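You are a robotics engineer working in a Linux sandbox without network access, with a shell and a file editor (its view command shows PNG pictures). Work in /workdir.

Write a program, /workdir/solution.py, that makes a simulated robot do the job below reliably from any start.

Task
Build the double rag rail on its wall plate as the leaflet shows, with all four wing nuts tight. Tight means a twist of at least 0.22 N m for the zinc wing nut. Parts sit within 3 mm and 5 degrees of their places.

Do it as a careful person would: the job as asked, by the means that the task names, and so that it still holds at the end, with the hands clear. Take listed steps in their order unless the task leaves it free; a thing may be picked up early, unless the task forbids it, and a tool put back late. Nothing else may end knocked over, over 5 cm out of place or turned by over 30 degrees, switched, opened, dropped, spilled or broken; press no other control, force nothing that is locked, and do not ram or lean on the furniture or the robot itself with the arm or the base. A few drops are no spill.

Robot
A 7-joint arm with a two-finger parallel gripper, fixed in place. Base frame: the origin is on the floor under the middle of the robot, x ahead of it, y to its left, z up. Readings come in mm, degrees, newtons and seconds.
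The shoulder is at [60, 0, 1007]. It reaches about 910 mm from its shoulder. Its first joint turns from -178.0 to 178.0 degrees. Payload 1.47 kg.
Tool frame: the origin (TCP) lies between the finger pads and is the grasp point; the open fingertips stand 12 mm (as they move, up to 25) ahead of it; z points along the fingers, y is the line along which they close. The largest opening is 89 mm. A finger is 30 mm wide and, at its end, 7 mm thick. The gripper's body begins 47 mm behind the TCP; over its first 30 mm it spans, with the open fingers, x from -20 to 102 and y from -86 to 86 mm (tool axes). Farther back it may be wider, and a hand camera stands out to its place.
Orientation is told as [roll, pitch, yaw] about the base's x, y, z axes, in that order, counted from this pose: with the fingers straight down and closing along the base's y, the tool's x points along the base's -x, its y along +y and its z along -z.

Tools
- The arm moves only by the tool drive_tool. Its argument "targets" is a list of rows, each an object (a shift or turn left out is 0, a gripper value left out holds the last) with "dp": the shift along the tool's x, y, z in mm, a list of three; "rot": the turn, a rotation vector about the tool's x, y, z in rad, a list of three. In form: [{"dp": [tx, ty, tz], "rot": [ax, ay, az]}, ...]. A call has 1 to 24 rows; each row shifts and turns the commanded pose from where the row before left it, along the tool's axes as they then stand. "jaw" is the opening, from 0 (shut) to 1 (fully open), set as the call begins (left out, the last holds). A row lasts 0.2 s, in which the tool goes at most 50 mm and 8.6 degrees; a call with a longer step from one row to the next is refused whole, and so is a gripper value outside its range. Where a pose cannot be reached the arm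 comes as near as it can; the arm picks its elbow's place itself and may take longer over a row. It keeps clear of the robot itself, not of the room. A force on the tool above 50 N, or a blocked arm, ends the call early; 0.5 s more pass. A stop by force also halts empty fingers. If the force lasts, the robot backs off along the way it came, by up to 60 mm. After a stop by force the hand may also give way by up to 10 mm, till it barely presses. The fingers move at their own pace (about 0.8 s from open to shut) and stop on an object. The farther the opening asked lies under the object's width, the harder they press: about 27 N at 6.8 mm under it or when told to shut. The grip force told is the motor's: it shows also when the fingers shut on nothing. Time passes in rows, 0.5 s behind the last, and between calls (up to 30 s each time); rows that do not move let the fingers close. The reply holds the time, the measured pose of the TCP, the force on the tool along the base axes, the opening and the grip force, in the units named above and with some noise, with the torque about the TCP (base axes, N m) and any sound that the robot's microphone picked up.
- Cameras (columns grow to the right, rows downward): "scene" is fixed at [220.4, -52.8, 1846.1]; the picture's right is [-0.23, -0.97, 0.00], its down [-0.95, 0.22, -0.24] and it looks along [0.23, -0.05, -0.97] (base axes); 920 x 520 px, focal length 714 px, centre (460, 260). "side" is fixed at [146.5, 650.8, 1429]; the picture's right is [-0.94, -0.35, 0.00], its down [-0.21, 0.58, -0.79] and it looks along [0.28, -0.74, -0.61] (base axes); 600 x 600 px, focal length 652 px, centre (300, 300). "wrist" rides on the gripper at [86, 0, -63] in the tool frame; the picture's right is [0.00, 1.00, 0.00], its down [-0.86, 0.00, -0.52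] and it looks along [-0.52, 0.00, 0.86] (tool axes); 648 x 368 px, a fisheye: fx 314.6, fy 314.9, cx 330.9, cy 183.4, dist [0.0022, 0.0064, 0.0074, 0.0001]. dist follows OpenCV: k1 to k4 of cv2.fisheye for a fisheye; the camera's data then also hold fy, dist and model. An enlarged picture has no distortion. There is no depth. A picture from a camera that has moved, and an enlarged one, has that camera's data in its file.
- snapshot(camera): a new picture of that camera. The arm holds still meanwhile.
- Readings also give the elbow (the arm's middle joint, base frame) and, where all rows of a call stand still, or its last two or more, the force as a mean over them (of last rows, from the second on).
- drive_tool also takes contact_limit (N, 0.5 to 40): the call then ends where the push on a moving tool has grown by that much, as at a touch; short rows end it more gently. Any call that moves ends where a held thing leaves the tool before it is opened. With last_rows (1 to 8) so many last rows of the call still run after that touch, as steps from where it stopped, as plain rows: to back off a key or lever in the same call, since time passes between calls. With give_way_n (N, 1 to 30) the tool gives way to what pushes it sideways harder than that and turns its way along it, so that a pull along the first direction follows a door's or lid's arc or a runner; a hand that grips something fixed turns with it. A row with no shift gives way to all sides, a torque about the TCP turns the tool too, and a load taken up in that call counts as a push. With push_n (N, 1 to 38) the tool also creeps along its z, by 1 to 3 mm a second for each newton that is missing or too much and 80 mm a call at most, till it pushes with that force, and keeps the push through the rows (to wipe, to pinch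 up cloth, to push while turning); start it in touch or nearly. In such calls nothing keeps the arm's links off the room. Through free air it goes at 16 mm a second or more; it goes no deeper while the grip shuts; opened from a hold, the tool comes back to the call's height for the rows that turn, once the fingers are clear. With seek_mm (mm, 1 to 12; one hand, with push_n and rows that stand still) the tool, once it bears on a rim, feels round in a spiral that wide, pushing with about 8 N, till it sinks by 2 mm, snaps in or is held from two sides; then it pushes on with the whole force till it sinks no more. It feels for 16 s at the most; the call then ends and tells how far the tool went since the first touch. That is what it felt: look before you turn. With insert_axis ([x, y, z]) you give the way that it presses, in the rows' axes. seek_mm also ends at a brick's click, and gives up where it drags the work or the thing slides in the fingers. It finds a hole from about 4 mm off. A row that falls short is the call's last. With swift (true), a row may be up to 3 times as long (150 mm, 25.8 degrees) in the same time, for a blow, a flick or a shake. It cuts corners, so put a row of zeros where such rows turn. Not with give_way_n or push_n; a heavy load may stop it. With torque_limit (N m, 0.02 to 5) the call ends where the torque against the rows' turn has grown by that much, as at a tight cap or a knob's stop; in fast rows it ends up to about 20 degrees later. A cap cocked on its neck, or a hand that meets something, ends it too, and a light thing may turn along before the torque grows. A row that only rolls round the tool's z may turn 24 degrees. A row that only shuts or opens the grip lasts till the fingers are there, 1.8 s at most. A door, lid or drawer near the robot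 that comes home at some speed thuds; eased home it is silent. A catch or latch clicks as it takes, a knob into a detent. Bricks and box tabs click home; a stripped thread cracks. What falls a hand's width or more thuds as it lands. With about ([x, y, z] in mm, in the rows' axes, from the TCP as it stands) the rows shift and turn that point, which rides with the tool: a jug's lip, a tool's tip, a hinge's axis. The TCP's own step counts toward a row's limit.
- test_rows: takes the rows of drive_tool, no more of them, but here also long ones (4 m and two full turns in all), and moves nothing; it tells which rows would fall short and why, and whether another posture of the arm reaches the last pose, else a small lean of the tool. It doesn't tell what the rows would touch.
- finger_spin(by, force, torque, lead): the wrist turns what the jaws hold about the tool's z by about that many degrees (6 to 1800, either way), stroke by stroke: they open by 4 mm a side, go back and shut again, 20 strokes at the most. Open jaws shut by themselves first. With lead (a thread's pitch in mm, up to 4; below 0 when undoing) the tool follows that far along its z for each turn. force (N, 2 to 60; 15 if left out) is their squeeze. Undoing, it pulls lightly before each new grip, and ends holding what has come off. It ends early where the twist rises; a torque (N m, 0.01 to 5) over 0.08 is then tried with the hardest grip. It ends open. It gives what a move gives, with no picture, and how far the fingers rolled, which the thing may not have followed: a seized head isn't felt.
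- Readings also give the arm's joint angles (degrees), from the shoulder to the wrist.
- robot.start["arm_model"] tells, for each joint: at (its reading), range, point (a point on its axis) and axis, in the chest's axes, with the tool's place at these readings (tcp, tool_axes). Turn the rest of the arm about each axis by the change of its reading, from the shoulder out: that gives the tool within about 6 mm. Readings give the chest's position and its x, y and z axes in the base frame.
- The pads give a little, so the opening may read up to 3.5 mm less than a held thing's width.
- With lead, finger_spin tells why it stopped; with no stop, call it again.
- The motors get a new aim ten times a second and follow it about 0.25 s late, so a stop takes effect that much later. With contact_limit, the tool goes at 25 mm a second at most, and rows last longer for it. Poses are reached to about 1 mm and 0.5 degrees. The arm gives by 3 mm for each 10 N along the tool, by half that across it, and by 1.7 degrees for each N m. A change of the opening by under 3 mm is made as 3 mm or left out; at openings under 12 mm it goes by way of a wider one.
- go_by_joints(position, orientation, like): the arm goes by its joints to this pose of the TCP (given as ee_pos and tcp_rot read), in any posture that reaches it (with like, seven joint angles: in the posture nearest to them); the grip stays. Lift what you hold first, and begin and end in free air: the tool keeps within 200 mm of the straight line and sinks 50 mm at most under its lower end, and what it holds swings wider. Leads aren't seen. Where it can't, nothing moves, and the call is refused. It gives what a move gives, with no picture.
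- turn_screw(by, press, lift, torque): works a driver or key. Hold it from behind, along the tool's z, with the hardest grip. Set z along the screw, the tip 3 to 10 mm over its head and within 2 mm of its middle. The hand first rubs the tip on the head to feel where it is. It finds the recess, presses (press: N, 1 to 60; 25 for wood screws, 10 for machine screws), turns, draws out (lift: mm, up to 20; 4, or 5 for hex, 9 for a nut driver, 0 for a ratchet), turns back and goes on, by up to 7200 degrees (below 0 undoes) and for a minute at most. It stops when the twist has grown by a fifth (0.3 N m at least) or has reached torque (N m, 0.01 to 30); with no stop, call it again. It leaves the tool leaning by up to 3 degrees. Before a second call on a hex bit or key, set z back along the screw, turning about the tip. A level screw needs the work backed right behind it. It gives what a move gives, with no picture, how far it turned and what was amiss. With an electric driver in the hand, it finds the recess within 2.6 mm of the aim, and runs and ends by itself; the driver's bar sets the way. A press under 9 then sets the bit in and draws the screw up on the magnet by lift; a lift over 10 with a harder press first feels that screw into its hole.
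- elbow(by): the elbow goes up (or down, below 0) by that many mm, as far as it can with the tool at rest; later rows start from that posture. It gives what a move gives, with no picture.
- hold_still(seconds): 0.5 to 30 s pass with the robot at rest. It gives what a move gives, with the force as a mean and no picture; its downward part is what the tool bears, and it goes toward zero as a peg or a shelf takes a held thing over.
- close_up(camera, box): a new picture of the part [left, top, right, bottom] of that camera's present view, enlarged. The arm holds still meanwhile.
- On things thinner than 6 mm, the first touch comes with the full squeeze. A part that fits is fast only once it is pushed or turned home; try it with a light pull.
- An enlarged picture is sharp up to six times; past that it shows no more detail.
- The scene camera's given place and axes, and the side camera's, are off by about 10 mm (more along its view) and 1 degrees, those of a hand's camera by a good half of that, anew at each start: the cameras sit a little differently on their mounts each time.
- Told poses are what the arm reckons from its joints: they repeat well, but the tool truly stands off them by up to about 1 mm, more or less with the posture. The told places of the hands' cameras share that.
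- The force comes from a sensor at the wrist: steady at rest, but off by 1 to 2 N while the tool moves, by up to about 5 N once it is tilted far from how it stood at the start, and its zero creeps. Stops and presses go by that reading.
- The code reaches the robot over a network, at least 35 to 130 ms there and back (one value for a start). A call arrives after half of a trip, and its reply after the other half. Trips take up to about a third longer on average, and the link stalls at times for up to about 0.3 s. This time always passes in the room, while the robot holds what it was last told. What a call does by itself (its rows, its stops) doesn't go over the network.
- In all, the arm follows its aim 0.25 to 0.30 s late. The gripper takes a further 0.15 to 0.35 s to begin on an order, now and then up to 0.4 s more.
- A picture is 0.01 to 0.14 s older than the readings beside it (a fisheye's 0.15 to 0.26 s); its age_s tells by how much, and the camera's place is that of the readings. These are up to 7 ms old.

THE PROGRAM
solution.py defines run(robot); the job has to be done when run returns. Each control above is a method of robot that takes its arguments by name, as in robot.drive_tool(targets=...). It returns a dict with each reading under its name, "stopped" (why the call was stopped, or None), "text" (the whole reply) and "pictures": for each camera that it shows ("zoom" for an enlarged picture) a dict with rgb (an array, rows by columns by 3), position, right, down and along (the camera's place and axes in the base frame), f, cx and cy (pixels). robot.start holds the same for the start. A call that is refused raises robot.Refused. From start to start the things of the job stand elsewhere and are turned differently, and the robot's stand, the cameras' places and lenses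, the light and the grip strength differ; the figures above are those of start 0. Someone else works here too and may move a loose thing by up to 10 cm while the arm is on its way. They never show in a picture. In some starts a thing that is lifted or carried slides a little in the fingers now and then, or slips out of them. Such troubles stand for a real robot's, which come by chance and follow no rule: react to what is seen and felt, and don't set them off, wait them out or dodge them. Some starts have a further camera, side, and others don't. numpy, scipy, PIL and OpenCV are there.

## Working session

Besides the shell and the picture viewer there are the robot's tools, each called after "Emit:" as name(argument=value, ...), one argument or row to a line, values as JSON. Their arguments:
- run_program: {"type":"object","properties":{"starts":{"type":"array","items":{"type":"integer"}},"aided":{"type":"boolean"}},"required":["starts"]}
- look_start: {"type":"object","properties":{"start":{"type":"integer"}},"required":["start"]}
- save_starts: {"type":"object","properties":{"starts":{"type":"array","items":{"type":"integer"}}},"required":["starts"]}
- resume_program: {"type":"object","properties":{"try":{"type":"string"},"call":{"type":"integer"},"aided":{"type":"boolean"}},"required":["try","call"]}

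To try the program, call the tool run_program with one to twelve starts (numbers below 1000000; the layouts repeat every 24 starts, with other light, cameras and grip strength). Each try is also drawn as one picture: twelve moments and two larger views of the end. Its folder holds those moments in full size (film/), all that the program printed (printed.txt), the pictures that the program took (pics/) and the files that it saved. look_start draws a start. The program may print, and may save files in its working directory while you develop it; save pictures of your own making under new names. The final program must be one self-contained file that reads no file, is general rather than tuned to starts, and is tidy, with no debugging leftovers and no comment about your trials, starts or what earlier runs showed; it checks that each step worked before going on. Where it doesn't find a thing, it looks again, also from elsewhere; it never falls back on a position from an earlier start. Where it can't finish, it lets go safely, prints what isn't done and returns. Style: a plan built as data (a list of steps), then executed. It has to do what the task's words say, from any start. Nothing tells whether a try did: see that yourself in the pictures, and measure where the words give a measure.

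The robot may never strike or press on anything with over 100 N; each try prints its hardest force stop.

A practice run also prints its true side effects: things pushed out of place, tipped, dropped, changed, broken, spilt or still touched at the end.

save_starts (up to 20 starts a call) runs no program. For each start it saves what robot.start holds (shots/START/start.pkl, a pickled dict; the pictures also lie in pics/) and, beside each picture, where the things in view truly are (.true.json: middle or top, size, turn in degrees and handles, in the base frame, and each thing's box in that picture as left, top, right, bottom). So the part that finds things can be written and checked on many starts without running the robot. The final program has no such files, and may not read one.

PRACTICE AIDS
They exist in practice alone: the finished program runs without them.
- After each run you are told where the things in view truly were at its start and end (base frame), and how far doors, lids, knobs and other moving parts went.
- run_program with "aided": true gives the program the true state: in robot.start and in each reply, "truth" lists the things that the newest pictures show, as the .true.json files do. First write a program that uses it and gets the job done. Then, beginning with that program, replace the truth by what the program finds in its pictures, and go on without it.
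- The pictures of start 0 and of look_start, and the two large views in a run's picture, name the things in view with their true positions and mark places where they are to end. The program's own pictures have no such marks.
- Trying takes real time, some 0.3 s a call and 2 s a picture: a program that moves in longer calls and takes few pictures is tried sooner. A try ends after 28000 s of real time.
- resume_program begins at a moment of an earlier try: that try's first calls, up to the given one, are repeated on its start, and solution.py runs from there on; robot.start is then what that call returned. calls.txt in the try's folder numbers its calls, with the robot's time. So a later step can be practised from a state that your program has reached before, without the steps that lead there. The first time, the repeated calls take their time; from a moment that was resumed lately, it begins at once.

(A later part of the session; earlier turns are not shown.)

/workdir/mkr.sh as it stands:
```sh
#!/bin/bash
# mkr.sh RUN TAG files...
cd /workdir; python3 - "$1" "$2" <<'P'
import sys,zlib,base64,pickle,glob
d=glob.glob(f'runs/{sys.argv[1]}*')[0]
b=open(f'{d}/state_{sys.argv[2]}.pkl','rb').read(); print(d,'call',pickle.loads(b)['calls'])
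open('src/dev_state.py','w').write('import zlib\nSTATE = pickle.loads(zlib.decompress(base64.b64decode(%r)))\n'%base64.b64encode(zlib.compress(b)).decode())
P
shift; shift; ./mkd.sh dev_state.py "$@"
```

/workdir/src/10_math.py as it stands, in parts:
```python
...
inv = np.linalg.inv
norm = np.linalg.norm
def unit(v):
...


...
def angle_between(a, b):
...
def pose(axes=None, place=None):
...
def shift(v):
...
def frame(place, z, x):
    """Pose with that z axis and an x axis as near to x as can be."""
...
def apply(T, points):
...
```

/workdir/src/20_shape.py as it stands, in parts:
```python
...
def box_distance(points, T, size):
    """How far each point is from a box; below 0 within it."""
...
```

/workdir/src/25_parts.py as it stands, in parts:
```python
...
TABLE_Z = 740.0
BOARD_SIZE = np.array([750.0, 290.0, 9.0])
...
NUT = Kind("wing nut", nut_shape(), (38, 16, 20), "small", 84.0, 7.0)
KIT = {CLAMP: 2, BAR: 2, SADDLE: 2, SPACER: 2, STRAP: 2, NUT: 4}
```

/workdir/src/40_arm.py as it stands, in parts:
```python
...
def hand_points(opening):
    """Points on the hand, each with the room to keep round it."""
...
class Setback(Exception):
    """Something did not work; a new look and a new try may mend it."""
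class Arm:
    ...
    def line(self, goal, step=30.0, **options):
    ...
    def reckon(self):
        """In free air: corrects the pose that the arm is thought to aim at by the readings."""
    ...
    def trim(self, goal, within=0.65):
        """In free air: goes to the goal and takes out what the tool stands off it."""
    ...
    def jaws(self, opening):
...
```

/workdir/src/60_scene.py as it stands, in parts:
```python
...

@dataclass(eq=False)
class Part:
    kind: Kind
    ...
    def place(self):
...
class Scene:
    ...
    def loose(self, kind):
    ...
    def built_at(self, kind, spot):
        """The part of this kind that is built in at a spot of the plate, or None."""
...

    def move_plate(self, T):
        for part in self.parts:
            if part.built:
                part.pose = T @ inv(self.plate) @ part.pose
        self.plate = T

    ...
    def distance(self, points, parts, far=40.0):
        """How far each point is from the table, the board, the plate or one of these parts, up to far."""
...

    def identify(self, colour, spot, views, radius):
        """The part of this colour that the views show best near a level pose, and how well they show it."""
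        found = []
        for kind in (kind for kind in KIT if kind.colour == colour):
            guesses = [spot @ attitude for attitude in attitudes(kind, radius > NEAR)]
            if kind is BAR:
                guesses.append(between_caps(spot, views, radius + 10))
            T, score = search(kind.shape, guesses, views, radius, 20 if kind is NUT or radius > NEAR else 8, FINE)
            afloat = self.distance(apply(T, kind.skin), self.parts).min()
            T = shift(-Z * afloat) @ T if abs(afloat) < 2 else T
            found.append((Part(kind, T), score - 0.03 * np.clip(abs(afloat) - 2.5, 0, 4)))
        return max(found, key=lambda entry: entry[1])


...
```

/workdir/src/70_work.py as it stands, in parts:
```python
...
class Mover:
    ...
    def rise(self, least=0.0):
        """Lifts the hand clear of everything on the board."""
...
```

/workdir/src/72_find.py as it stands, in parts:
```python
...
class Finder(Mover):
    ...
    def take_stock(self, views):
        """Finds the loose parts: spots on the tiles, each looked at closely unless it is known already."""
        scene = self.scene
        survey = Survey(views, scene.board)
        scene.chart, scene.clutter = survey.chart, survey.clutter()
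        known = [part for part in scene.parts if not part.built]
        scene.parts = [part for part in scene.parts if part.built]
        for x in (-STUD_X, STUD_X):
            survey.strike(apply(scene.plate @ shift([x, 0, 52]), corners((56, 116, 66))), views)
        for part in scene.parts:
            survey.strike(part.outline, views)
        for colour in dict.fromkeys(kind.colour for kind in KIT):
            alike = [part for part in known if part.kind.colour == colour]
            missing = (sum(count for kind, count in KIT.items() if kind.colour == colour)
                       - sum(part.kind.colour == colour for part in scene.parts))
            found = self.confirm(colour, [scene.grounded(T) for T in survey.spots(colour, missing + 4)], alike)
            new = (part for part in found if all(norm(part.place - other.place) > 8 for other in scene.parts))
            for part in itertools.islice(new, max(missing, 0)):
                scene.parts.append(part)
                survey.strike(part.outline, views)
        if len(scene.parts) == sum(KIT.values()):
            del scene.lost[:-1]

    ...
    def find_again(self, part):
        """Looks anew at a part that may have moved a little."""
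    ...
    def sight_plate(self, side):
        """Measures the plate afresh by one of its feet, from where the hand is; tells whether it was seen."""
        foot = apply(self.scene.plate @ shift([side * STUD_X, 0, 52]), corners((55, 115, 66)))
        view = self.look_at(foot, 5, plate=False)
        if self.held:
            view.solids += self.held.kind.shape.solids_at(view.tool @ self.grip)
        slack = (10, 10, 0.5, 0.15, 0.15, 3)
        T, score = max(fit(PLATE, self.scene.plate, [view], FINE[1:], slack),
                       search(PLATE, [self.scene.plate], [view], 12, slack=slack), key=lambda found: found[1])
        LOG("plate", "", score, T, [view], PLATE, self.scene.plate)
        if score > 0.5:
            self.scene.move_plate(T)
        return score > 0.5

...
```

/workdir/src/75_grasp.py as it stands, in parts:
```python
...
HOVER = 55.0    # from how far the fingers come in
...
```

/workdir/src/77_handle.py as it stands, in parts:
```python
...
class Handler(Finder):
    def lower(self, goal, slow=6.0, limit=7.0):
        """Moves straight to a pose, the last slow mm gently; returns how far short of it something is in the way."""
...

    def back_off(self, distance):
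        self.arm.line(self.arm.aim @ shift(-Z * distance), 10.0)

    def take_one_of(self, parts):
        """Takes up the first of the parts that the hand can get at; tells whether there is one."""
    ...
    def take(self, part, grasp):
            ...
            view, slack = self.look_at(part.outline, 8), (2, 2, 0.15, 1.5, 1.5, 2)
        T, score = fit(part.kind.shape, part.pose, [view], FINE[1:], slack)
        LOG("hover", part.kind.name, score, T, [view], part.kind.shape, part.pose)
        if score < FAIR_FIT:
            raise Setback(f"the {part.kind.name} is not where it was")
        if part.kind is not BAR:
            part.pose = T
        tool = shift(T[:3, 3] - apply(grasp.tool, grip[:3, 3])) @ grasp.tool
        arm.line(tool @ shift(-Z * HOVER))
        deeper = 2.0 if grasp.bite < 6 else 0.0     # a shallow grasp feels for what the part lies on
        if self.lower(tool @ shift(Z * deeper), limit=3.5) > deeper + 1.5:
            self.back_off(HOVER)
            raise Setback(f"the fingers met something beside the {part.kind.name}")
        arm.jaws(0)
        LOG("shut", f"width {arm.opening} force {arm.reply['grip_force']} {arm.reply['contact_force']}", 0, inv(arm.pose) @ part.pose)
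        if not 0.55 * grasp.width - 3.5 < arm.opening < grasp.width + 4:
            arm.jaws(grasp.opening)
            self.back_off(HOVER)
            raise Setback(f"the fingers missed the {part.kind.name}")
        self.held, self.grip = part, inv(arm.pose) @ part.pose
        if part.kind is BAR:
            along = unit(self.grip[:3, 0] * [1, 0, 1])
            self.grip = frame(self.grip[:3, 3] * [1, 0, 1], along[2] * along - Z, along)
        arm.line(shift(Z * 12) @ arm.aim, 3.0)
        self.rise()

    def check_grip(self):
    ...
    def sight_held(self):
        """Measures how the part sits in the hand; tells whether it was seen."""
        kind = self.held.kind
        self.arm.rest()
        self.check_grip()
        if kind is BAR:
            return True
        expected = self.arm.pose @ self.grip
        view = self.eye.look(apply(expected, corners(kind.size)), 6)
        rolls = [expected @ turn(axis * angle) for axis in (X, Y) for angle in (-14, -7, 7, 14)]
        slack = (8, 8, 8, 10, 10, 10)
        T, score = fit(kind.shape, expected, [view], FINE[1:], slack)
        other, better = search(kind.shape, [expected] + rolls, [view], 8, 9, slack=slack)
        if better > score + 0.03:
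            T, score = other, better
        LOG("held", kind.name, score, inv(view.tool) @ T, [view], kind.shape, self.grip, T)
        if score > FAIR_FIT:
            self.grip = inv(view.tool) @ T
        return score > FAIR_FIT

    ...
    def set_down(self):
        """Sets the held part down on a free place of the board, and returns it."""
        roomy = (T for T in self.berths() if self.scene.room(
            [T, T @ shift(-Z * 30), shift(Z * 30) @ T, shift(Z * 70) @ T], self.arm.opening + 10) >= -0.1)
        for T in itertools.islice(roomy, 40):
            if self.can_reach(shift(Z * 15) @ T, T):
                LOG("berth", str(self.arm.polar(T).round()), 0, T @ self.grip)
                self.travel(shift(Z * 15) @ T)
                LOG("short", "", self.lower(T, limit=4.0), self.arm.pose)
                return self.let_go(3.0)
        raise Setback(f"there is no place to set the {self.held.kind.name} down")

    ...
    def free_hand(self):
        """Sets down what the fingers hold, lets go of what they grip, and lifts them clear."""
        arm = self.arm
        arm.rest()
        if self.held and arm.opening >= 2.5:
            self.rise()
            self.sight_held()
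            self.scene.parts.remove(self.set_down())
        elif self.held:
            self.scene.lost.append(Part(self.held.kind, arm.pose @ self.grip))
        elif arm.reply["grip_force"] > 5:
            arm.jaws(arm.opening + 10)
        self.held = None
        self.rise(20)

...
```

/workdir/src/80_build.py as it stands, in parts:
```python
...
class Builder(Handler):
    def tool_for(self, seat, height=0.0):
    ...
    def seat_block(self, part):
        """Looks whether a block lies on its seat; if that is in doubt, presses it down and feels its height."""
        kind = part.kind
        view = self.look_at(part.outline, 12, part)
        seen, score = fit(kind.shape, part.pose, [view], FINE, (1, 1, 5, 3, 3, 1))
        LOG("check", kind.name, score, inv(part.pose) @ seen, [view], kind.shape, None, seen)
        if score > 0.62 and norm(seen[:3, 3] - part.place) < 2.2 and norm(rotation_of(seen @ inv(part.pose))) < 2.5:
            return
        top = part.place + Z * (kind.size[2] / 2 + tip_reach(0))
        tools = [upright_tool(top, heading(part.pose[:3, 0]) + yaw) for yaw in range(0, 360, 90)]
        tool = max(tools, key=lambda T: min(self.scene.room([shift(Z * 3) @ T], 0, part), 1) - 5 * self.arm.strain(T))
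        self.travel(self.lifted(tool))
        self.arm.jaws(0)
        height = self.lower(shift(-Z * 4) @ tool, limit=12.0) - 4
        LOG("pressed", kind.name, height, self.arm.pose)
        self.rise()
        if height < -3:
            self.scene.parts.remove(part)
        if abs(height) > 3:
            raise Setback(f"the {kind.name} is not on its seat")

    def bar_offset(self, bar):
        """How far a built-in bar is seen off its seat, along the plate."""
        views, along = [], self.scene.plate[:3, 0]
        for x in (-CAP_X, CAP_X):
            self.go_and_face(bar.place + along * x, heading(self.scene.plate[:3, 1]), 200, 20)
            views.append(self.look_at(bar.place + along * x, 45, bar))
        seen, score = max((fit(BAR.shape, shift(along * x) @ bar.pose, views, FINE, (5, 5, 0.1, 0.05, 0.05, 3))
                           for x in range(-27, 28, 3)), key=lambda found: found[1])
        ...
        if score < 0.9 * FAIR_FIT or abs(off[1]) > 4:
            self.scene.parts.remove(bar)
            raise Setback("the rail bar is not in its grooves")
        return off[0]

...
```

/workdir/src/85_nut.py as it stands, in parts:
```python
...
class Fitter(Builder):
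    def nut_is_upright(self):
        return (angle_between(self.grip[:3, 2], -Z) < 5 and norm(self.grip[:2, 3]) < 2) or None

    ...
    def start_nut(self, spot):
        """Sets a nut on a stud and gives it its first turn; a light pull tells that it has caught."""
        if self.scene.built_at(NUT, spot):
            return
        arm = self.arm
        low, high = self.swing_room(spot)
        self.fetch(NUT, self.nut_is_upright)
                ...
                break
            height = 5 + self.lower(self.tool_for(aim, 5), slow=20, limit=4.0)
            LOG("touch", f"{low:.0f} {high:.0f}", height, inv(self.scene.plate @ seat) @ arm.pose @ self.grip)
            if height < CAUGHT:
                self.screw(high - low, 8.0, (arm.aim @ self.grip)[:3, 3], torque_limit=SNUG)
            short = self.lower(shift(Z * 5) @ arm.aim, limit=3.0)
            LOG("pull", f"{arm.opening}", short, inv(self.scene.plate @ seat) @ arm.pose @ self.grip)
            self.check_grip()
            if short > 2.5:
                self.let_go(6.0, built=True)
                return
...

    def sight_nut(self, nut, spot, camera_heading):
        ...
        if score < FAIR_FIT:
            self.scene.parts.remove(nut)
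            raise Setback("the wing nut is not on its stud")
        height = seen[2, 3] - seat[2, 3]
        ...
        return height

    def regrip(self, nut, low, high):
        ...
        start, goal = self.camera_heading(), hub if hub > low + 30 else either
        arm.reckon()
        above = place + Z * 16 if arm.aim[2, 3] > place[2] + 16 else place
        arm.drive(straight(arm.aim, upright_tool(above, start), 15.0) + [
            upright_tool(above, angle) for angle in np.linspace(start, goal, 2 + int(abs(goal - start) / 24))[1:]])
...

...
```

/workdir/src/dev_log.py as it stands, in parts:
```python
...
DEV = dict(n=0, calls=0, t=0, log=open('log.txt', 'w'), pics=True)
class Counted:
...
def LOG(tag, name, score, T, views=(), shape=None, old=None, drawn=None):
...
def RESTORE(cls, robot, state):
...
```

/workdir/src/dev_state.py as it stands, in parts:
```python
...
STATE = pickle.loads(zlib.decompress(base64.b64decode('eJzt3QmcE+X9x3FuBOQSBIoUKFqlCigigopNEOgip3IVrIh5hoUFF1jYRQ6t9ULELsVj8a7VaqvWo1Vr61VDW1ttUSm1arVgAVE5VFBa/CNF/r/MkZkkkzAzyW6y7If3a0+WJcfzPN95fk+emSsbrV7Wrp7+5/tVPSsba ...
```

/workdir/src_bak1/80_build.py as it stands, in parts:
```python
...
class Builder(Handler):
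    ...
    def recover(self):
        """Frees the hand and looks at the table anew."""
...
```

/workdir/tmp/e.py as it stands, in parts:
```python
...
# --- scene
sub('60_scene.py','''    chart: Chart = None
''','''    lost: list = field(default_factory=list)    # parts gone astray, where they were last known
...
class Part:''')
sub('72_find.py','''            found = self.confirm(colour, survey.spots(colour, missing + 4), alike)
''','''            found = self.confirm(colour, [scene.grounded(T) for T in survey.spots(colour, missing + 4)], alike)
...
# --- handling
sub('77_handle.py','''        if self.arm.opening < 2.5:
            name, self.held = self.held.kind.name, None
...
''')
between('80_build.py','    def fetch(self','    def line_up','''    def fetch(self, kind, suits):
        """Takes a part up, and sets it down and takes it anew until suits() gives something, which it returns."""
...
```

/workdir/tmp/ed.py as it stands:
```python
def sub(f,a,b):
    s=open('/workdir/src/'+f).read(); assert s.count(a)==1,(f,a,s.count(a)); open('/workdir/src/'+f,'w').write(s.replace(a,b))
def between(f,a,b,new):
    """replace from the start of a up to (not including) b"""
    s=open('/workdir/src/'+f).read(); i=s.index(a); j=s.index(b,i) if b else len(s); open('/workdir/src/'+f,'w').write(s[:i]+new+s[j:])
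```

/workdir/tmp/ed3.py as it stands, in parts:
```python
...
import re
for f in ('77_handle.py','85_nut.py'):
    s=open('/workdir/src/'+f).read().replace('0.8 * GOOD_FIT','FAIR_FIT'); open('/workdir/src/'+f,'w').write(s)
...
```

```bash
cd /workdir; cat > tmp/lg.sh <<'E'
#!/bin/bash
# lg.sh RUNDIR from to [pattern]
sed 's/| ft_torque[^|]*//; s/| grip_force[^|]*//; s/; the commanded pose.*//; s/ 0.00 \[0. 0. 0.\] \[0. 0. 0.\]//; s/  */ /g; s/the force on the tool changed by as much as was asked/F/; s/drive_tool//; s/contact_//g; s/np.float64//' /workdir/runs/$1/log.txt | grep -v -E ' stroke |checkpoint' | awk -v a=$2 -v b=$3 '$1+0==$1 && $1+0>0 {n=$1} n>=a && n<=b' | grep -E "${4:-.}" | cut -c1-${5:-160}
E
chmod +x tmp/lg.sh; tmp/lg.sh 031_start13 148 212 ' (examine|grasp|held|!!!|shut) '| grep -v ' shut .* 16.1'; echo; tmp/lg.sh 031_start8 152 162
```

```text
149 c639 t881 grasp open 49 width 37 bite 6.25 polar [348. 3. 776. -6. -8. -34.] 0.00 [ 0.6 0. 19.1] [-63.4 62.6 -73.8]
151 c646 t899 shut width 38.1 force 24.0 [0.5, -0.1, 0.3] 0.00 [ 0.6 0.1 19.3] [-62.4 62.8 -72.1]
152 c650 t904 held wing nut 0.64 [ 0.4 -0. 19.6] [-62.9 62. -72.9] moved [-0.2 -0.1 0.3] [-1. -0.3 0.1]
155 c663 t920 examine wing nut 0.55 [473.6 178.5 755.6] [118.8 26.4 14.4]
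156 c664 t920 grasp open 49 width 37 bite 5.5 polar [451. 22. 774. 0. -0. -87.] 0.00 [-8.9 -0. 18.5] [-46.2 45.6 -81.5]
158 c671 t943 shut width 38.1 force 23.6 [0.2, -0.2, 2.9] 0.00 [-8.9 0.4 17.7] [-48.1 47.3 -81.3]
159 c675 t947 held wing nut 0.56 [-8.9 0.1 17.4] [-46.9 47.8 -82.1] moved [ 0.1 -0.3 -0.3] [ 0.5 -0.5 -1. ]
162 c688 t963 examine wing nut 0.50 [473.7 179.1 755.8] [119.6 23.8 14.8]
163 c689 t963 grasp open 49 width 37 bite 5.5 polar [451. 22. 774. 0. -0. -89.] 0.00 [-11.8 0. 18.3] [-45. 46.4 -80.8]
165 c696 t986 shut width 38.1 force 23.4 [0.4, 0.0, -0.1] 0.00 [-12. -0.1 17.6] [-47.1 48.1 -79.7]
166 c700 t990 held wing nut 0.59 [-11.8 0. 17.4] [-46.8 47.2 -80.3] moved [ 0.2 0.1 -0.2] [-0.5 -0.8 -0.1]
169 c713 t1007 examine wing nut 0.56 [473.6 178.7 755.6] [119. 26. 15.1]
170 c714 t1007 grasp open 49 width 37 bite 5.5 polar [451. 22. 774. 0. -0. -87.] 0.00 [-8.9 0. 18.5] [-45.6 46.1 -81.1]
172 c721 t1030 shut width 38.1 force 24.1 [-0.1, -0.4, 0.3] 0.00 [-9. -0.1 18.6] [-46.7 45.9 -81.6]
173 c725 t1034 held wing nut 0.57 [-8.5 -0.1 18.2] [-47.5 47.1 -80.7] moved [ 0.6 0.1 -0.4] [0.4 1.4 0.3]
176 c738 t1051 examine wing nut 0.55 [474.5 177.2 755.7] [119. 25.9 15.7]
177 c739 t1051 grasp open 49 width 37 bite 5.5 polar [451. 22. 774. 0. -0. -87.] 0.00 [-11.9 0. 18.4] [-45.3 46.4 -80.9]
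179 c746 t1074 shut width 38.1 force 23.4 [0.1, -0.4, 0.4] 0.00 [-12.2 -0.1 19.6] [-47.5 47.6 -80.2]
180 c750 t1078 held wing nut 0.59 [-12.5 -0. 19.4] [-47.1 47.1 -80.3] moved [-0.3 0.1 -0.2] [ 0. -0.6 0.1]
183 c763 t1094 examine wing nut 0.57 [474.5 175.7 755.6] [-30.4 143.8 -81.1]
184 c764 t1094 grasp open 49 width 37 bite 5.5 polar [450. 22. 774. 0. -0. -88.] 0.00 [-8.9 0. 18.5] [46.2 45.7 81.4]
186 c771 t1117 shut width 38.1 force 24.0 [0.2, -0.3, 0.2] 0.00 [-9.1 0.3 20.7] [47.2 47.8 80.7]
187 c775 t1121 held wing nut 0.58 [-8.9 -0. 20.5] [46.8 47.3 80.4] moved [ 0.2 -0.3 -0.1] [-0.1 -0.5 -0.4]
190 c789 t1143 examine wing nut 0.50 [468.3 191. 755.6] [-118.9 -24.5 14.2]
191 c790 t1143 grasp open 49 width 37 bite 5.5 polar [451. 26. 774. 0. -0. 87.] 0.00 [-8.9 0. 18.6] [46.3 46. 81.3]
193 c797 t1164 shut width 38.1 force 23.8 [0.6, -0.2, 0.3] 0.00 [-8.5 -0.2 21.4] [48.1 46.9 79.8]
194 c801 t1168 held wing nut 0.57 [-7.7 0. 20.7] [45.8 47.8 77. ] moved [ 0.8 0.2 -0.7] [-3.1 -0.4 -1.5]
197 c814 t1186 examine wing nut 0.50 [458.5 212.4 755.6] [-119. -24.7 14.6]
198 c814 t1186 !!! screw on the far left wing nut: the wing nut does not come to lie well in the hand
200 c838 t1216 grasp open 49 width 37 bite 5.5 polar [452. 29. 774. 0. -0. 85.] 0.00 [-8.9 0. 18.5] [46.3 45.7 81.4]
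202 c845 t1237 shut width 38.1 force 24.4 [0.7, -0.1, 0.4] 0.00 [-8.3 -2.1 21.9] [45.5 45. 81.3]
203 c849 t1241 held wing nut 0.48 [-6.9 -0.1 21.1] [46.4 48.1 81.1] moved [ 1.4 2.1 -0.8] [-0.9 2.5 1.1]
206 c862 t1259 examine wing nut 0.52 [459.8 211.3 755.6] [-119.3 -22.5 12.8]
207 c863 t1259 grasp open 49 width 37 bite 5.5 polar [453. 29. 774. 0. -0. 82.] 0.00 [-8.9 0. 18.6] [46. 46. 81.2]
 call 870  {'jaw': 0.0} t: 1278.0 | ee_pos: [458.9, 219.4, 778.6] | tcp_rot: [-0.1, 0.0, -68.8] | force: [0.4, -0.3, -0.1] | mean force: [0.47, -0.05, 0.98] | g
209 c870 t1278 shut width 9.6 force 22.7 [0.4, -0.3, -0.1] 0.00 [-8.1 -2. 23. ] [45.2 45.4 80.5]
210 c872 t1282 !!! screw on the far left wing nut: the fingers missed the wing nut
212 c904 t1320 examine wing nut 0.49 [455.2 197. 757.1] [-78.9 -43.2 18. ]

152 c651 t862 grasp open 28 width 16 bite 7.0 polar [449. 28. 776. -1. -1. -6.] 0.00 [ 0. -0. 17.5] [180. 0. 0.]
153 c655 t871 hover wing nut 0.50 [457.3 207.3 758.7] [-0.4 -0.3 22.5] moved [-0.5 -0.1 0. ] [-0.2 0.4 0.6]
154 c658 t878 shut width 16.1 force 28.6 [-0.3, -0.1, 0.1] 0.00 [ 0.3 0.5 18.9] [179.9 -0.3 0.8]
155 c662 t882 held wing nut 0.53 [ 0.2 0.1 18.3] [-180. 0.4 -1.7] moved [-0.1 -0.5 -0.6] [ 0.1 -0.6 -0. ]
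156 c665 t885 held wing nut 0.36 [-0.2 -0.7 17.6] [173.6 0.5 -6.8] moved [-0.3 -0.8 -0.7] [-6.3 5.6 0.5]
157 c666 t885 plate 0.64 [510.3 -69.7 749.5] [ 0.1 -0.1 -89.9] moved [ 0.2 -0.2 -0.1] [-0. 0.1 0. ]
 call 672  {'limit': (4.660659482080729)} t: 892.8 | ee_pos: [557.4, 41.4, 860.1] | tcp_rot: [-6.3, -4.1, -114.4] | force: [0.4, -0.2, 0.6] | gripper_width: 15.
 call 673  {'limit': (4.660659482080729)} t: 894.7 | ee_pos: [557.2, 41.4, 860.1] | tcp_rot: [-6.1, -4.0, -114.3] | force: [0.4, -0.2, 0.5] | gripper_width: 15.
158 c673 t895 touch -115 65 9.07 [ 1.4 -0.8 9.1] [-0.1 -0.4 0.2]
159 c675 t902 pull 15.1 0.00 [-0.4 0.1 13.9] [ -1.6 0.4 -179.7]
160 c678 t908 held wing nut 0.26 [-2. -0.5 17.6] [174.4 -3.4 -5.9] moved [-1.9 0.2 0. ] [ 0.7 -0.7 -2.5]
161 c678 t908 !!! screw on the far left wing nut: the wing nut is not to be seen in the hand
162 c681 t910 held wing nut 0.28 [-1.7 -0.4 17.3] [175. -4.7 -6.4] moved [-1.5 0.4 -0.3] [ 1.4 -0.5 -3.4]
```

```bash
cd /workdir; tmp/lg.sh 031_start13 152 183 ' (berth|short|call|examine) ' 170; tmp/lg.sh 031_start13 212 226 ' (berth|short|grasp|examine) ' 170
```

```text
153 c651 t904 berth [450. 25. 777. -12. -0. -90.] 0.00 [471.2 183.1 757.5] [85.8 18.2 19.2]
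154 c653 t909 short 0.00 [469.5 186.9 777. ] [145.6 -93.3 15.2]
155 c663 t920 examine wing nut 0.55 [473.6 178.5 755.6] [118.8 26.4 14.4]
160 c676 t947 berth [450. 24. 778. -32. -0. -92.] 0.00 [471.2 183.1 758.5] [85.8 18.2 19.2]
161 c678 t952 short 0.00 [470.1 184.9 778.1] [131.7 -88.4 38.8]
162 c688 t963 examine wing nut 0.50 [473.7 179.1 755.8] [119.6 23.8 14.8]
167 c701 t990 berth [450. 24. 778. -32. 0. -90.] 0.00 [471.2 183.1 757.5] [85.8 18.2 19.2]
168 c703 t996 short 0.00 [472.1 182.5 779.5] [132. -85.7 38. ]
169 c713 t1007 examine wing nut 0.56 [473.6 178.7 755.6] [119. 26. 15.1]
174 c726 t1034 berth [450. 24. 778. -32. -0. -90.] 0.00 [471.2 183.1 757.6] [85.8 18.2 19.2]
175 c728 t1040 short 0.00 [470.6 185.5 780.1] [132.6 -86.2 38.4]
176 c738 t1051 examine wing nut 0.55 [474.5 177.2 755.7] [119. 25.9 15.7]
181 c751 t1078 berth [450. 24. 781. -32. 0. -90.] 0.00 [471.2 183.1 757.5] [85.8 18.2 19.2]
182 c753 t1083 short 0.00 [471.7 182.9 784.7] [132.4 -85.7 38. ]
183 c763 t1094 examine wing nut 0.57 [474.5 175.7 755.6] [-30.4 143.8 -81.1]
212 c904 t1320 examine wing nut 0.49 [455.2 197. 757.1] [-78.9 -43.2 18. ]
213 c905 t1320 grasp open 45 width 37 bite 4.0 polar [439. 28. 774. 0. -0. 102.] 0.00 [-12.5 0. 16.7] [56.8 76.9 56.1]
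217 c917 t1350 berth [ 455. 28. 779. -57. 33. -120.] 0.00 [461.1 204.4 761. ] [ 4.6 -33.6 157.4]
218 c920 t1362 short 0.00 [461.7 213.2 779.6] [ 84.8 -87.5 55.1]
219 c930 t1374 examine wing nut 0.49 [461. 207.4 758.7] [ -0.7 -0.8 -20.4]
220 c931 t1374 grasp open 28 width 16 bite 7.0 polar [451. 27. 776. -1. -0. -48.] 0.00 [ 0. 0. 17.5] [180. 0. 0.]
```

```bash
cd /workdir; python3 tmp/mont.py 31 start8 155 156 160
```

```text
(no output)
```

View /workdir/tmp/a.png

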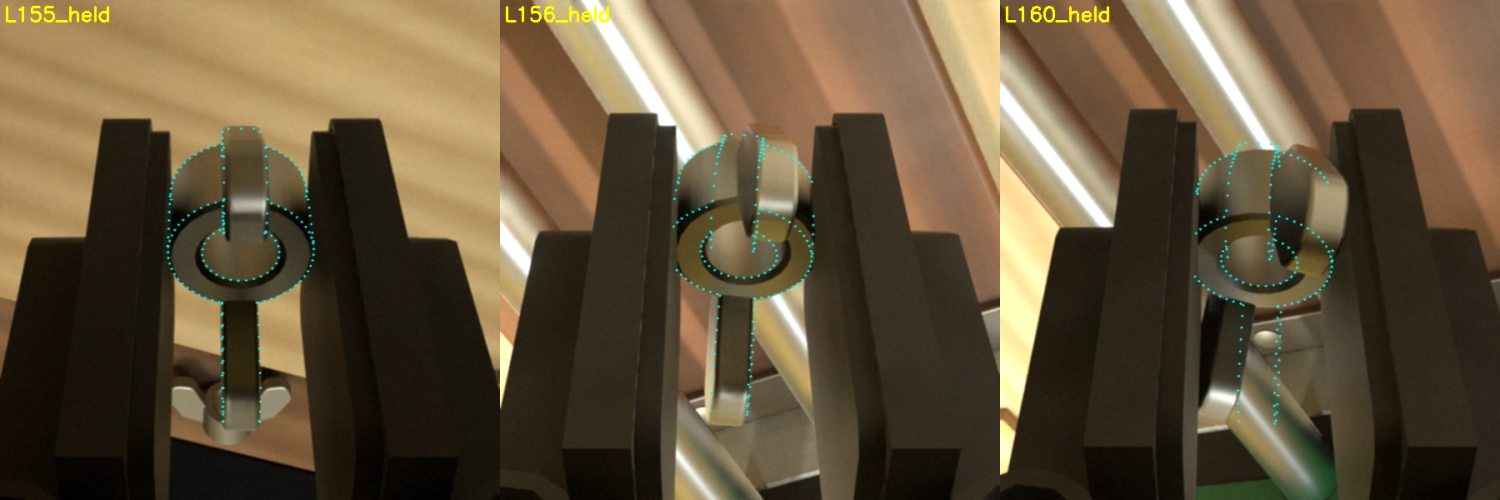

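```bash
cd /workdir; for a in "10 99 105" "10 249 256" "4 210 218" "9 270 277" "13 256 263" "2 66 69"; do set -- $a; echo "== $1"; tmp/lg.sh 031_start$1 $2 $3 ' (grasp|shut|held|berth|examine|!!!|hover|call) ' 150 | grep -v 'call.*jaw'; done
```

```text
== 10
 99 c453 t581 grasp open 38 width 26 bite 7.0 polar [558. 85. 781. 1. -1. -40.] 0.00 [ 0. 0. 19.9] [-180. 0. -0.]
100 c457 t587 hover steel strap 0.71 [112. 555.5 760.5] [ 0.5 -0.5 44.7] moved [ 0.1 -0.2 -0.1] [-0.5 -0.9 -0. ]
101 c460 t594 shut width 26.0 force 27.4 [-0.5, 0.7, -0.3] 0.00 [ 0.2 -0.2 20.2] [178.9 -0.3 -0.4]
102 c464 t598 held steel strap 0.77 [ 0. -0. 23.3] [179.4 0.2 -0.2] moved [-0.2 0.2 3.1] [ 0.5 -0.1 0.3]
 call 466  {} t: 600.4 | ee_pos: [272.5, 521.3, 878.3] | tcp_rot: [-1.3, 0.5, -134.2] | force: [-0.6, -0.1, 0.3] | gripper_width: 0.0 | heard: thud | 
103 c466 t600 !!! put on the right steel strap: the arm did not get through: stopped in row 6: the held thing left the tool
105 c498 t637 examine steel strap 0.79 [201.7 543.2 751.6] [ 0.9 -0.1 44.4]
== 10
250 c946 t1328 grasp open 49 width 37 bite 7.0 polar [577. 92. 767. 0. -0. 31.] 0.00 [-12.5 -0. 19.1] [-68.7 68.6 -69.8]
251 c950 t1337 hover wing nut 0.56 [ 48.7 566.7 748. ] [ 31.8 -107.9 -109.1] moved [-0.1 -0.2 0. ] [ 1.2 1. -0.3]
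252 c953 t1345 shut width 38.0 force 27.9 [-1.3, 0.3, -0.1] 0.00 [-13. 0.2 20.8] [-69.8 69.8 -68.8]
 call 955  {} t: 1347.5 | ee_pos: [41.7, 577.0, 879.0] | tcp_rot: [0.0, 0.0, -57.0] | force: [-1.5, 0.4, -0.5] | gripper_width: 0.0 | stopped in row 4
253 c956 t1348 !!! screw on the far right wing nut: the wing nut slipped out of the fingers
255 c986 t1384 examine wing nut 0.53 [ 28.1 587.5 747.4] [ 62.3 -117.4 -65.7]
256 c987 t1384 grasp open 49 width 37 bite 5.5 polar [595. 94. 765. 0. -0. 54.] 0.00 [-11.9 0.1 17.4] [-44.1 50. -78.5]
== 4
210 c818 t1138 grasp open 28 width 16 bite 7.0 polar [473. 75. 776. -0. 0. 1.] 0.00 [-0. 0. 17.5] [ -0. 180. 0.]
211 c822 t1147 hover wing nut 0.52 [178.9 457.9 758.6] [ -0.4 -0.1 -103.9] moved [ 0.1 -0.3 0. ] [-0. 0.5 0.1]
 call 824  {'limit': (3.5283150565996046)} t: 1152.8 | ee_pos: [179.1, 456.7, 774.1] | tcp_rot: [0.4, 0.0, -103.3] | force: [0.1, -0.4, 0.7] | gripper
212 c825 t1154 shut width 16.0 force 27.6 [-0.3, -0.1, 0.7] 0.00 [ 1.1 -0.5 15.6] [ -0.9 179.7 0.9]
213 c829 t1158 held wing nut 0.54 [-2.3 0. 17.8] [ 1.2 -178.2 -0.4] moved [-3.4 0.5 2.2] [-0.3 2.1 0.2]
214 c830 t1158 berth [ 474. 75. 776. 2. -1. -119.] 0.00 [182.9 458.8 758.5] [ 0. 0. 135.]
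 call 831  {} t: 1159.8 | ee_pos: [181.0, 456.9, 881.1] | tcp_rot: [0.0, 0.0, -121.5] | force: [-0.1, -0.3, 0.3] | gripper_width: 0.0 | heard: thud | 
215 c831 t1160 !!! screw on the near right wing nut: the arm did not get through: stopped in row 4: the held thing left the tool
217 c863 t1196 examine wing nut 0.43 [180.1 457.6 758.6] [ 0.2 0.2 25.2]
218 c864 t1196 grasp open 28 width 16 bite 7.0 polar [473. 75. 776. 0. -0. -50.] 0.00 [ 0. 0. 17.5] [180. -0. -0.]
== 9
271 c1037 t1492 grasp open 29 width 21 bite 4.75 polar [592. 88. 775. -0. 0. -58.] 0.00 [ 0. -0.2 26.9] [-90.1 9.9 17.6]
272 c1041 t1508 hover wing nut 0.62 [ 79. 592.4 748. ] [91.7 4.6 33.7] moved [ 0.5 0.3 -0. ] [ 0.7 -1. -0.6]
 call 1043  {'limit': (3.5000000000000004)} t: 1513.9 | ee_pos: [77.1, 590.6, 773.9] | tcp_rot: [0.0, 0.0, -149.9] | force: [0.0, 0.3, 0.8] | gripper_
 call 1044  {'limit': (3.5000000000000004)} t: 1515.5 | ee_pos: [79.0, 592.2, 773.8] | tcp_rot: [0.0, 0.0, -149.9] | force: [-0.3, 0.3, 0.9] | gripper
273 c1045 t1517 shut width 17.2 force 21.8 [-3.4, 3.5, 1.2] 0.00 [ 2.1 3. 26.3] [-90.4 10.4 19.1]
 call 1047  {} t: 1519.3 | ee_pos: [79.0, 591.9, 837.8] | tcp_rot: [0.0, 0.0, -149.9] | force: [0.0, 0.5, 0.1] | gripper_width: 0.0 | stopped in row 3
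274 c1048 t1520 !!! screw on the far right wing nut: the wing nut slipped out of the fingers
276 c1079 t1556 examine wing nut 0.52 [ 66.9 591.2 748. ] [88.2 41.7 65.1]
277 c1080 t1556 grasp open 30 width 22 bite 3.25 polar [591. 89. 775. -0. 0. -14.] 0.00 [ 0. -0.4 26.8] [-89.7 7.5 19.2]
== 13
257 c1047 t1573 grasp open 31 width 19 bite 5.5 polar [563. 17. 775. -0. -0. 58.] 0.00 [ 9. -0.5 26.9] [ 21.8 118.4 -116.8]
258 c1051 t1590 hover wing nut 0.51 [601.4 171.3 748.2] [ 45. -82.4 -68.4] moved [-0.1 0.2 -0. ] [ 1.7 1.9 -1.5]
259 c1054 t1597 shut width 17.7 force 23.8 [7.4, 1.6, -0.2] 0.00 [ 7.4 -4.1 27.7] [ 20.2 122. -113.4]
 call 1055  {} t: 1598.8 | ee_pos: [598.9, 162.4, 785.5] | tcp_rot: [0.1, 0.0, -104.8] | force: [0.7, -0.2, -0.2] | gripper_width: 0.0 | stopped in ro
260 c1057 t1602 !!! screw on the near right wing nut: the wing nut slipped out of the fingers
262 c1089 t1640 examine wing nut 0.52 [603.4 171.9 747.8] [-92.5 -89.8 51.1]
263 c1090 t1640 grasp open 42 width 37 bite 6.25 polar [570. 18. 769. -7. -23. -18.] 0.00 [-9. 0.1 19.2] [ 64.2 -63.7 -70.8]
== 2
 67 c348 t456 grasp open 38 width 26 bite 7.0 polar [582. -43. 782. -1. 0. 6.] 0.00 [ 0. -0. 25.3] [-180. 0. -0.]
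 68 c352 t462 hover upper clamp 0.81 [ 487.4 -395.3 756.7] [ -0.4 -0.4 -36.7] moved [-0.1 -0.1 -0.1] [-0.1 -0.8 -0. ]
 call 354  {'limit': (3.5555986506613144)} t: 466.9 | ee_pos: [487.3, -394.8, 787.7] | tcp_rot: [0.5, -0.4, 143.4] | force: [0.1, -0.3, 1.1] | gripper
 call 355  {'limit': (3.5555986506613144)} t: 468.1 | ee_pos: [487.4, -395.0, 787.6] | tcp_rot: [0.5, -0.4, 143.4] | force: [0.1, -0.5, 0.3] | gripper
 69 c356 t470 !!! put on the left upper clamp: the fingers met something beside the upper clamp
```

```bash
cd /workdir; rm -rf src_bak3; cp -r src src_bak3; cd tmp; cat > p1.py <<'P'
from ed import *
# 1. identify
sub('60_scene.py','''        found = []
        for kind in (kind for kind in KIT if kind.colour == colour):
''','''        found, built = [], [part for part in self.parts if part.built]
        for kind in (kind for kind in KIT if kind.colour == colour and count(kind, built) < KIT[kind]):
''')
sub('60_scene.py','''            afloat = self.distance(apply(T, kind.skin), self.parts).min()
            T = shift(-Z * afloat) @ T if abs(afloat) < 2 else T
            found.append((Part(kind, T), score - 0.03 * np.clip(abs(afloat) - 2.5, 0, 4)))
''','''            skin = apply(T, kind.skin)
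            afloat, sunk = self.distance(skin, self.parts).min(), -self.depth(skin).max()
            score -= 0.03 * np.clip(abs(afloat) - 2.5, 0, 4) + 0.06 * np.clip(sunk - 2.5, 0, 5)
            found.append((Part(kind, shift(-Z * afloat) @ T if abs(afloat) < 2 else T), score))
'''.replace("-self.depth(skin).max()","self.sunk(skin)"))
sub('60_scene.py','''    def identify(''','''    def sunk(self, points):
        """How deep the points reach into the table or the board."""
        in_board = -box_distance(points, self.board @ shift(-Z * 50), BOARD_SIZE + Z * (100 - BOARD_SIZE[2]))
        return max(in_board.max(), TABLE_Z - points[:, 2].min())

    def identify(''')
sub('60_scene.py','''@dataclass
class Scene:''','''def count(kind, parts):
    return sum(part.kind is kind for part in parts)


@dataclass
class Scene:''')
sub('72_find.py','''        known = [part for part in scene.parts if not part.built]
''','''        known = [part for part in scene.parts if not part.built and count(part.kind, scene.parts) <= KIT[part.kind]]
''')
sub('72_find.py','''sum(count for kind, count in KIT.items() if kind.colour == colour)''','''sum(KIT[kind] for kind in KIT if kind.colour == colour)''')
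# 2. guarded lifts
sub('77_handle.py','''    def back_off(self, distance):''','''    def comes_free(self, limit):
        """Pulls lightly upward; tells whether what the fingers grip comes along."""
        return self.lower(shift(Z * 12) @ self.arm.pose, limit=limit) < 4

    def back_off(self, distance):''')
sub('77_handle.py','''        arm.line(tool @ shift(-Z * HOVER))
        deeper''','''        arm.reckon()
        arm.trim(tool @ shift(-Z * HOVER))
        deeper''')
sub('77_handle.py','''        arm.line(shift(Z * 12) @ arm.aim, 3.0)
        self.rise()
''','''        if not self.comes_free(7.0):
            raise Setback(f"the {part.kind.name} does not come up")
        self.rise()
''')
sub('77_handle.py','''        if self.held and arm.opening >= 2.5:
            self.rise()
''','''        if self.held and arm.opening >= 2.5 and self.comes_free(5.0):
            self.rise()
''')
sub('77_handle.py','''        elif self.held:
            self.scene.lost.append(Part(self.held.kind, arm.pose @ self.grip))
        elif arm.reply["grip_force"] > 5:
            arm.jaws(arm.opening + 10)
        self.held = None
''','''        if self.held:
            self.scene.lost.append(Part(self.held.kind, arm.pose @ self.grip))
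            self.held = None
        if arm.opening >= 2.5 and arm.reply["grip_force"] > 5:
            arm.jaws(arm.opening + 10)
''')
sub('85_nut.py','''            height = 5 + self.lower(self.tool_for(aim, 5), slow=20, limit=4.0)
''','''            self.lower(self.tool_for(aim, 5), slow=20, limit=4.0)
            height = arm.pose[2, 3] - self.tool_for(aim)[2, 3]
''')
sub('85_nut.py','''            short = self.lower(shift(Z * 5) @ arm.aim, limit=3.0)
            LOG("pull", f"{arm.opening}", short, inv(self.scene.plate @ seat) @ arm.pose @ self.grip)
            self.check_grip()
            if short > 2.5:
''','''            caught = not self.comes_free(3.0)
            LOG("pull", f"{arm.opening}", caught, inv(self.scene.plate @ seat) @ arm.pose @ self.grip)
            self.check_grip()
            if caught:
''')
sub('85_nut.py','''norm(self.grip[:2, 3]) < 2)''','''abs(self.grip[0, 3]) < 6)''')
# 3. set-down by feel
sub('77_handle.py','''                LOG("short", "", self.lower(T, limit=4.0), self.arm.pose)
''','''                self.arm.trim(shift(Z * 15) @ T)
                self.lower(shift(-Z * 3) @ T, limit=3.0)
                LOG("short", "", self.arm.pose[2, 3] - T[2, 3], self.arm.pose @ self.grip)
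''')
# 5. in-hand spins
sub('77_handle.py','''for axis in (X, Y) for angle in (-14, -7, 7, 14)]''','''for axis in (X, Y, Z) for angle in (-21, -14, -7, 7, 14, 21)]''')
sub('77_handle.py','''[view], 8, 9, slack=slack)''','''[view], 8, 19, slack=slack)''')
P
python3 p1.py; cat ../src/e12.py
```

```text
def run(robot):
    B = RESTORE(Fitter, Counted(robot), STATE)
    A, S = B.arm, B.scene
    A.aim = A.pose
    S.parts = [p for p in S.parts if p.built]
    A.jaws(48); B.back_off(30); B.rise()
    nut = Part(NUT, shift([493, 121, 758])); S.parts.append(nut)
    rng = np.random.default_rng(0)
    def state(p):
        return f"tilt {angle_between(p.pose[:3, 2], Z):.0f} roll {math.degrees(math.asin(p.pose[2, 0])):.0f}"
    nut = B.find_again(nut)
    for i in range(14):
      try:
        s0 = state(nut)
        if nut.upright:
            B.take_one_of([nut])
            T = turn(Z * rng.uniform(-60, 60)) @ upright_tool(None, 14) @ turn(Y * 62)
            if T[2, 0] < 0: T = T @ turn(Y * -124)
            T = shift(np.array([490, 150, 749 + 38]) ) @ T
            B.travel(T); p = B.let_go(3.0); p.pose[2, 3] = 757
            nut = B.find_again(p)
            print(i, 'knocked', state(nut))
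        else:
            n2 = B.level_wings(nut); s1 = state(n2)
            lw = B.level_wings; B.level_wings = lambda n: n
            B.take_one_of([n2]); B.level_wings = lw
            g0 = B.grip; w = A.opening
            a = A.aim
            for k in range(2):
                A.line(shift([60, 60, 20]) @ a, 45); A.line(a, 45)
            robot.hold_still(seconds=10)
            B.sight_held()
            d = six(inv(g0) @ B.grip)
            nut = B.find_again(B.set_down())
            print(i, s0, '->', s1, 'w', w, g0[:3, 3], 'creep', d, '->', state(nut))
      except Setback as e:
        print(i, e)
        B.recover(); nut = S.loose(NUT)[0]
```

```bash
cd /workdir/tmp; cat > p2.py <<'P'
from ed import *
sub('85_nut.py','''        if self.scene.built_at(NUT, spot):
            return
        arm = self.arm
''','''        for nut in self.scene.loose(NUT):       # one may be on the stud already
            nut.built = nut.upright and norm(nut.place - apply(self.scene.plate, [*spot, NUT.level + 4])) < 7
        if self.scene.built_at(NUT, spot):
            return
        arm = self.arm
''')
sub('85_nut.py','''            self.scene.parts.remove(nut)
''','''            self.scene.lose(nut)
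''')
sub('80_build.py','''        if height < -3:
            self.scene.parts.remove(part)
''','''        if height < -3:
            self.scene.lose(part)
''')
sub('80_build.py','''            self.scene.parts.remove(bar)
''','''            self.scene.lose(bar)
''')
sub('60_scene.py','''    def move_plate(''','''    def lose(self, part):
        self.parts.remove(part)
        self.lost.append(Part(part.kind, part.pose))

    def move_plate(''')
P
python3 p2.py; cd ..; cat > src/e12.py <<'P'
_ways = ways_down
WANT = [None]
def ways_down(kind, grip, width):
    if WANT[0] is None:
        yield from _ways(kind, grip, width); return
    along, side, up = grip[:3, :3].T
    t = math.radians(WANT[0])
    hand, needed = hand_points(round(width + 10))
    for s in (side, -side):
        top = unit(s * math.sin(t) + up * math.cos(t))
        axes = inv(frame(None, top, along))
        underside = apply(axes @ grip, kind.skin)[:, 2].min()
        fall = max(0.0, underside - (hand @ axes[2, :3] - needed).min() + 0.1)
        if fall < 3.5:
            DEV['fall'] = fall
            yield fall, shift(Z * (fall - underside) - apply(axes, grip[:3, 3]) * [1, 1, 0]) @ axes
def run(robot):
    B = RESTORE(Fitter, Counted(robot), STATE)
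    A, S = B.arm, B.scene
    def state(p):
        return f"tilt {angle_between(p.pose[:3, 2], Z):.0f} roll {math.degrees(math.asin(p.pose[2, 0])):.0f}"
    nut = min(S.loose(NUT), key=lambda p: norm(p.place[:2] - [335, -363]))
    for want in (96, 90, 99, 93, 96, 99, 93, 102):
      try:
        for k in range(3):
            c = angle_between(nut.pose[:3, 2], Z) > 110
            WANT[0] = want if c else 116
            s0 = state(nut)
            B.take_one_of([nut]); g = B.grip[:3, 3]
            p = B.set_down(); s1 = state(p); z = apply(p.pose, NUT.skin)[:, 2].min() - S.board[2, 3]
            nut = B.find_again(p)
            print(WANT[0], s0, g, 'fall %.1f' % DEV['fall'], '->', s1, 'z %.1f' % z, '->', state(nut))
            if c: break
      except Setback as e:
        print(want, e)
        B.recover(); nut = S.loose(NUT)[-1]
P
./mkr.sh 031_start13 13 e12.py
```

```text
runs/031_start13 call 638
```

Emit:
resume_program(
  try="031_start13",
  call=638,
)

```text
start 13: the program crashed; ended at 1576 s after 387 calls; force stops 0; side effects: rr nut1 is still touched; picture: runs/032_start13/film.png
truly, at the start (base frame, mm): wall plate middle [510.0, -70.0, 791.0], turned -90.0 degrees; spacer block middle [515.0, 140.0, 759.0], turned -90.0 degrees; lower saddle middle [437.0, 214.0, 756.0], turned 78.0 degrees; upper clamp middle [301.0, 171.0, 756.0], turned 131.0 degrees; steel strap middle [378.0, 265.0, 760.0], turned -90.0 degrees; rail bar middle [291.0, -45.0, 756.0], turned 84.0 degrees; spacer block middle [549.0, -450.0, 758.0], turned 75.0 degrees; lower saddle middle [515.0, -280.0, 756.0], turned -90.0 degrees; upper clamp middle [515.0, -342.0, 756.0], turned -90.0 degrees; steel strap middle [378.0, -405.0, 760.0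], turned -90.0 degrees; rail bar middle [340.0, -70.0, 760.0], turned -90.0 degrees; zinc wing nut middle [602.0, 171.0, 748.0], turned -103.0 degrees; zinc wing nut middle [411.0, 16.0, 757.0], turned 58.0 degrees; zinc wing nut middle [335.0, -363.0, 757.0], turned -167.0 degrees; zinc wing nut middle [357.0, -460.0, 748.0], turned 169.0 degrees; rail board middle [450.0, -70.0, 749.0], turned -90.0 degrees
truly, at the end (base frame, mm): wall plate middle [510.0, -69.0, 791.0], turned -90.0 degrees; spacer block middle [511.0, -179.0, 780.0], turned -90.0 degrees; lower saddle middle [510.0, -179.0, 797.0], turned 90.0 degrees; upper clamp middle [510.0, -180.0, 813.0], turned 90.0 degrees; steel strap middle [511.0, -180.0, 822.0], turned -89.0 degrees; rail bar middle [490.0, -69.0, 805.0], turned 90.0 degrees; spacer block middle [511.0, 41.0, 780.0], turned 90.0 degrees; lower saddle middle [511.0, 40.0, 797.0], turned -90.0 degrees; upper clamp middle [510.0, 40.0, 812.0], turned -90.0 degrees; steel strap middle [511.0, 40.0, 822.0], turned -89.0 degrees; rail bar middle [530.0, -68.0, 805.0], turned -90.0 degrees; zinc wing nut middle [602.0, 171.0, 748.0], turned -103.0 degrees; zinc wing nut middle [426.0, 9.0, 875.0], turned 98.0 degrees; zinc wing nut middle [467.0, 41.0, 834.0], turned -164.0 degrees; zinc wing nut middle [369.0, -314.0, 757.0], turned -62.0 degrees; rail board middle [450.0, -70.0, 749.0], turned -90.0 degrees
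116 tilt 90 roll 1 [11.1 -0.2 21.8] fall 0.0 -> tilt 116 roll 0 z 0.1 -> tilt 121 roll -1
96 tilt 121 roll -1 [-11.3   0.   17.1] fall 0.2 -> tilt 96 roll -0 z 0.3 -> tilt 90 roll -18
116 tilt 90 roll -18 [12.5 -0.9 18.1] fall 2.8 -> tilt 116 roll 0 z 1.9 -> tilt 90 roll 18
116 tilt 90 roll 18 [12.2 -1.  18.3] fall 2.3 -> tilt 116 roll 0 z 1.4 -> tilt 122 roll 1
90 tilt 122 roll 1 [12.2  0.  17.8] fall 0.0 -> tilt 90 roll -0 z 0.0 -> tilt 89 roll 17
116 tilt 89 roll 17 [-11.9   1.1  17.1] fall 3.0 -> tilt 116 roll 0 z 2.4 -> tilt 121 roll -0
99 tilt 121 roll -0 [ 8.8 -0.  17.7] fall 0.6 -> tilt 99 roll -0 z 0.8 -> tilt 90 roll 18
116 tilt 90 roll 18 [-11.3   1.2  17.7] fall 2.7 -> tilt 116 roll -0 z 2.0 -> tilt 121 roll 0
93 tilt 121 roll 0 [ 8.9  0.1 17.6] fall 0.7 -> tilt 93 roll 0 z 0.8 -> tilt 90 roll 17
96 the fingers missed the wing nut
99 the fingers missed the wing nut
93 there is no place to set the wing nut down
Traceback (most recent call last):
  File "solution.py", line 2169, in run
    p = B.set_down(); s1 = state(p); z = apply(p.pose, NUT.skin)[:, 2].min() - S.board[2, 3]
  File "solution.py", line 1643, in set_down
    raise Setback(f"there is no place to set the {self.held.kind.name} down")
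<run_path>.Setback: there is no place to set the wing nut down

During handling of the above exception, another exception occurred:

Traceback (most recent call last):
  File "solution.py", line 2175, in run
    B.recover(); nut = S.loose(NUT)[-1]
    ~~~~~~~~~^^
  File "solution.py", line 1703, in recover
    self.free_hand()
    ~~~~~~~~~~~~~~^^
  File "solution.py", line 1693, in free_hand
    self.scene.parts.remove(self.set_down())
                            ~~~~~~~~~~~~~^^
  File "solution.py", line 1643, in set_down
    raise Setback(f"there is no place to set the {self.held.kind.name} down")
<run_path>.Setback: there is no place to set the wing nut down
```

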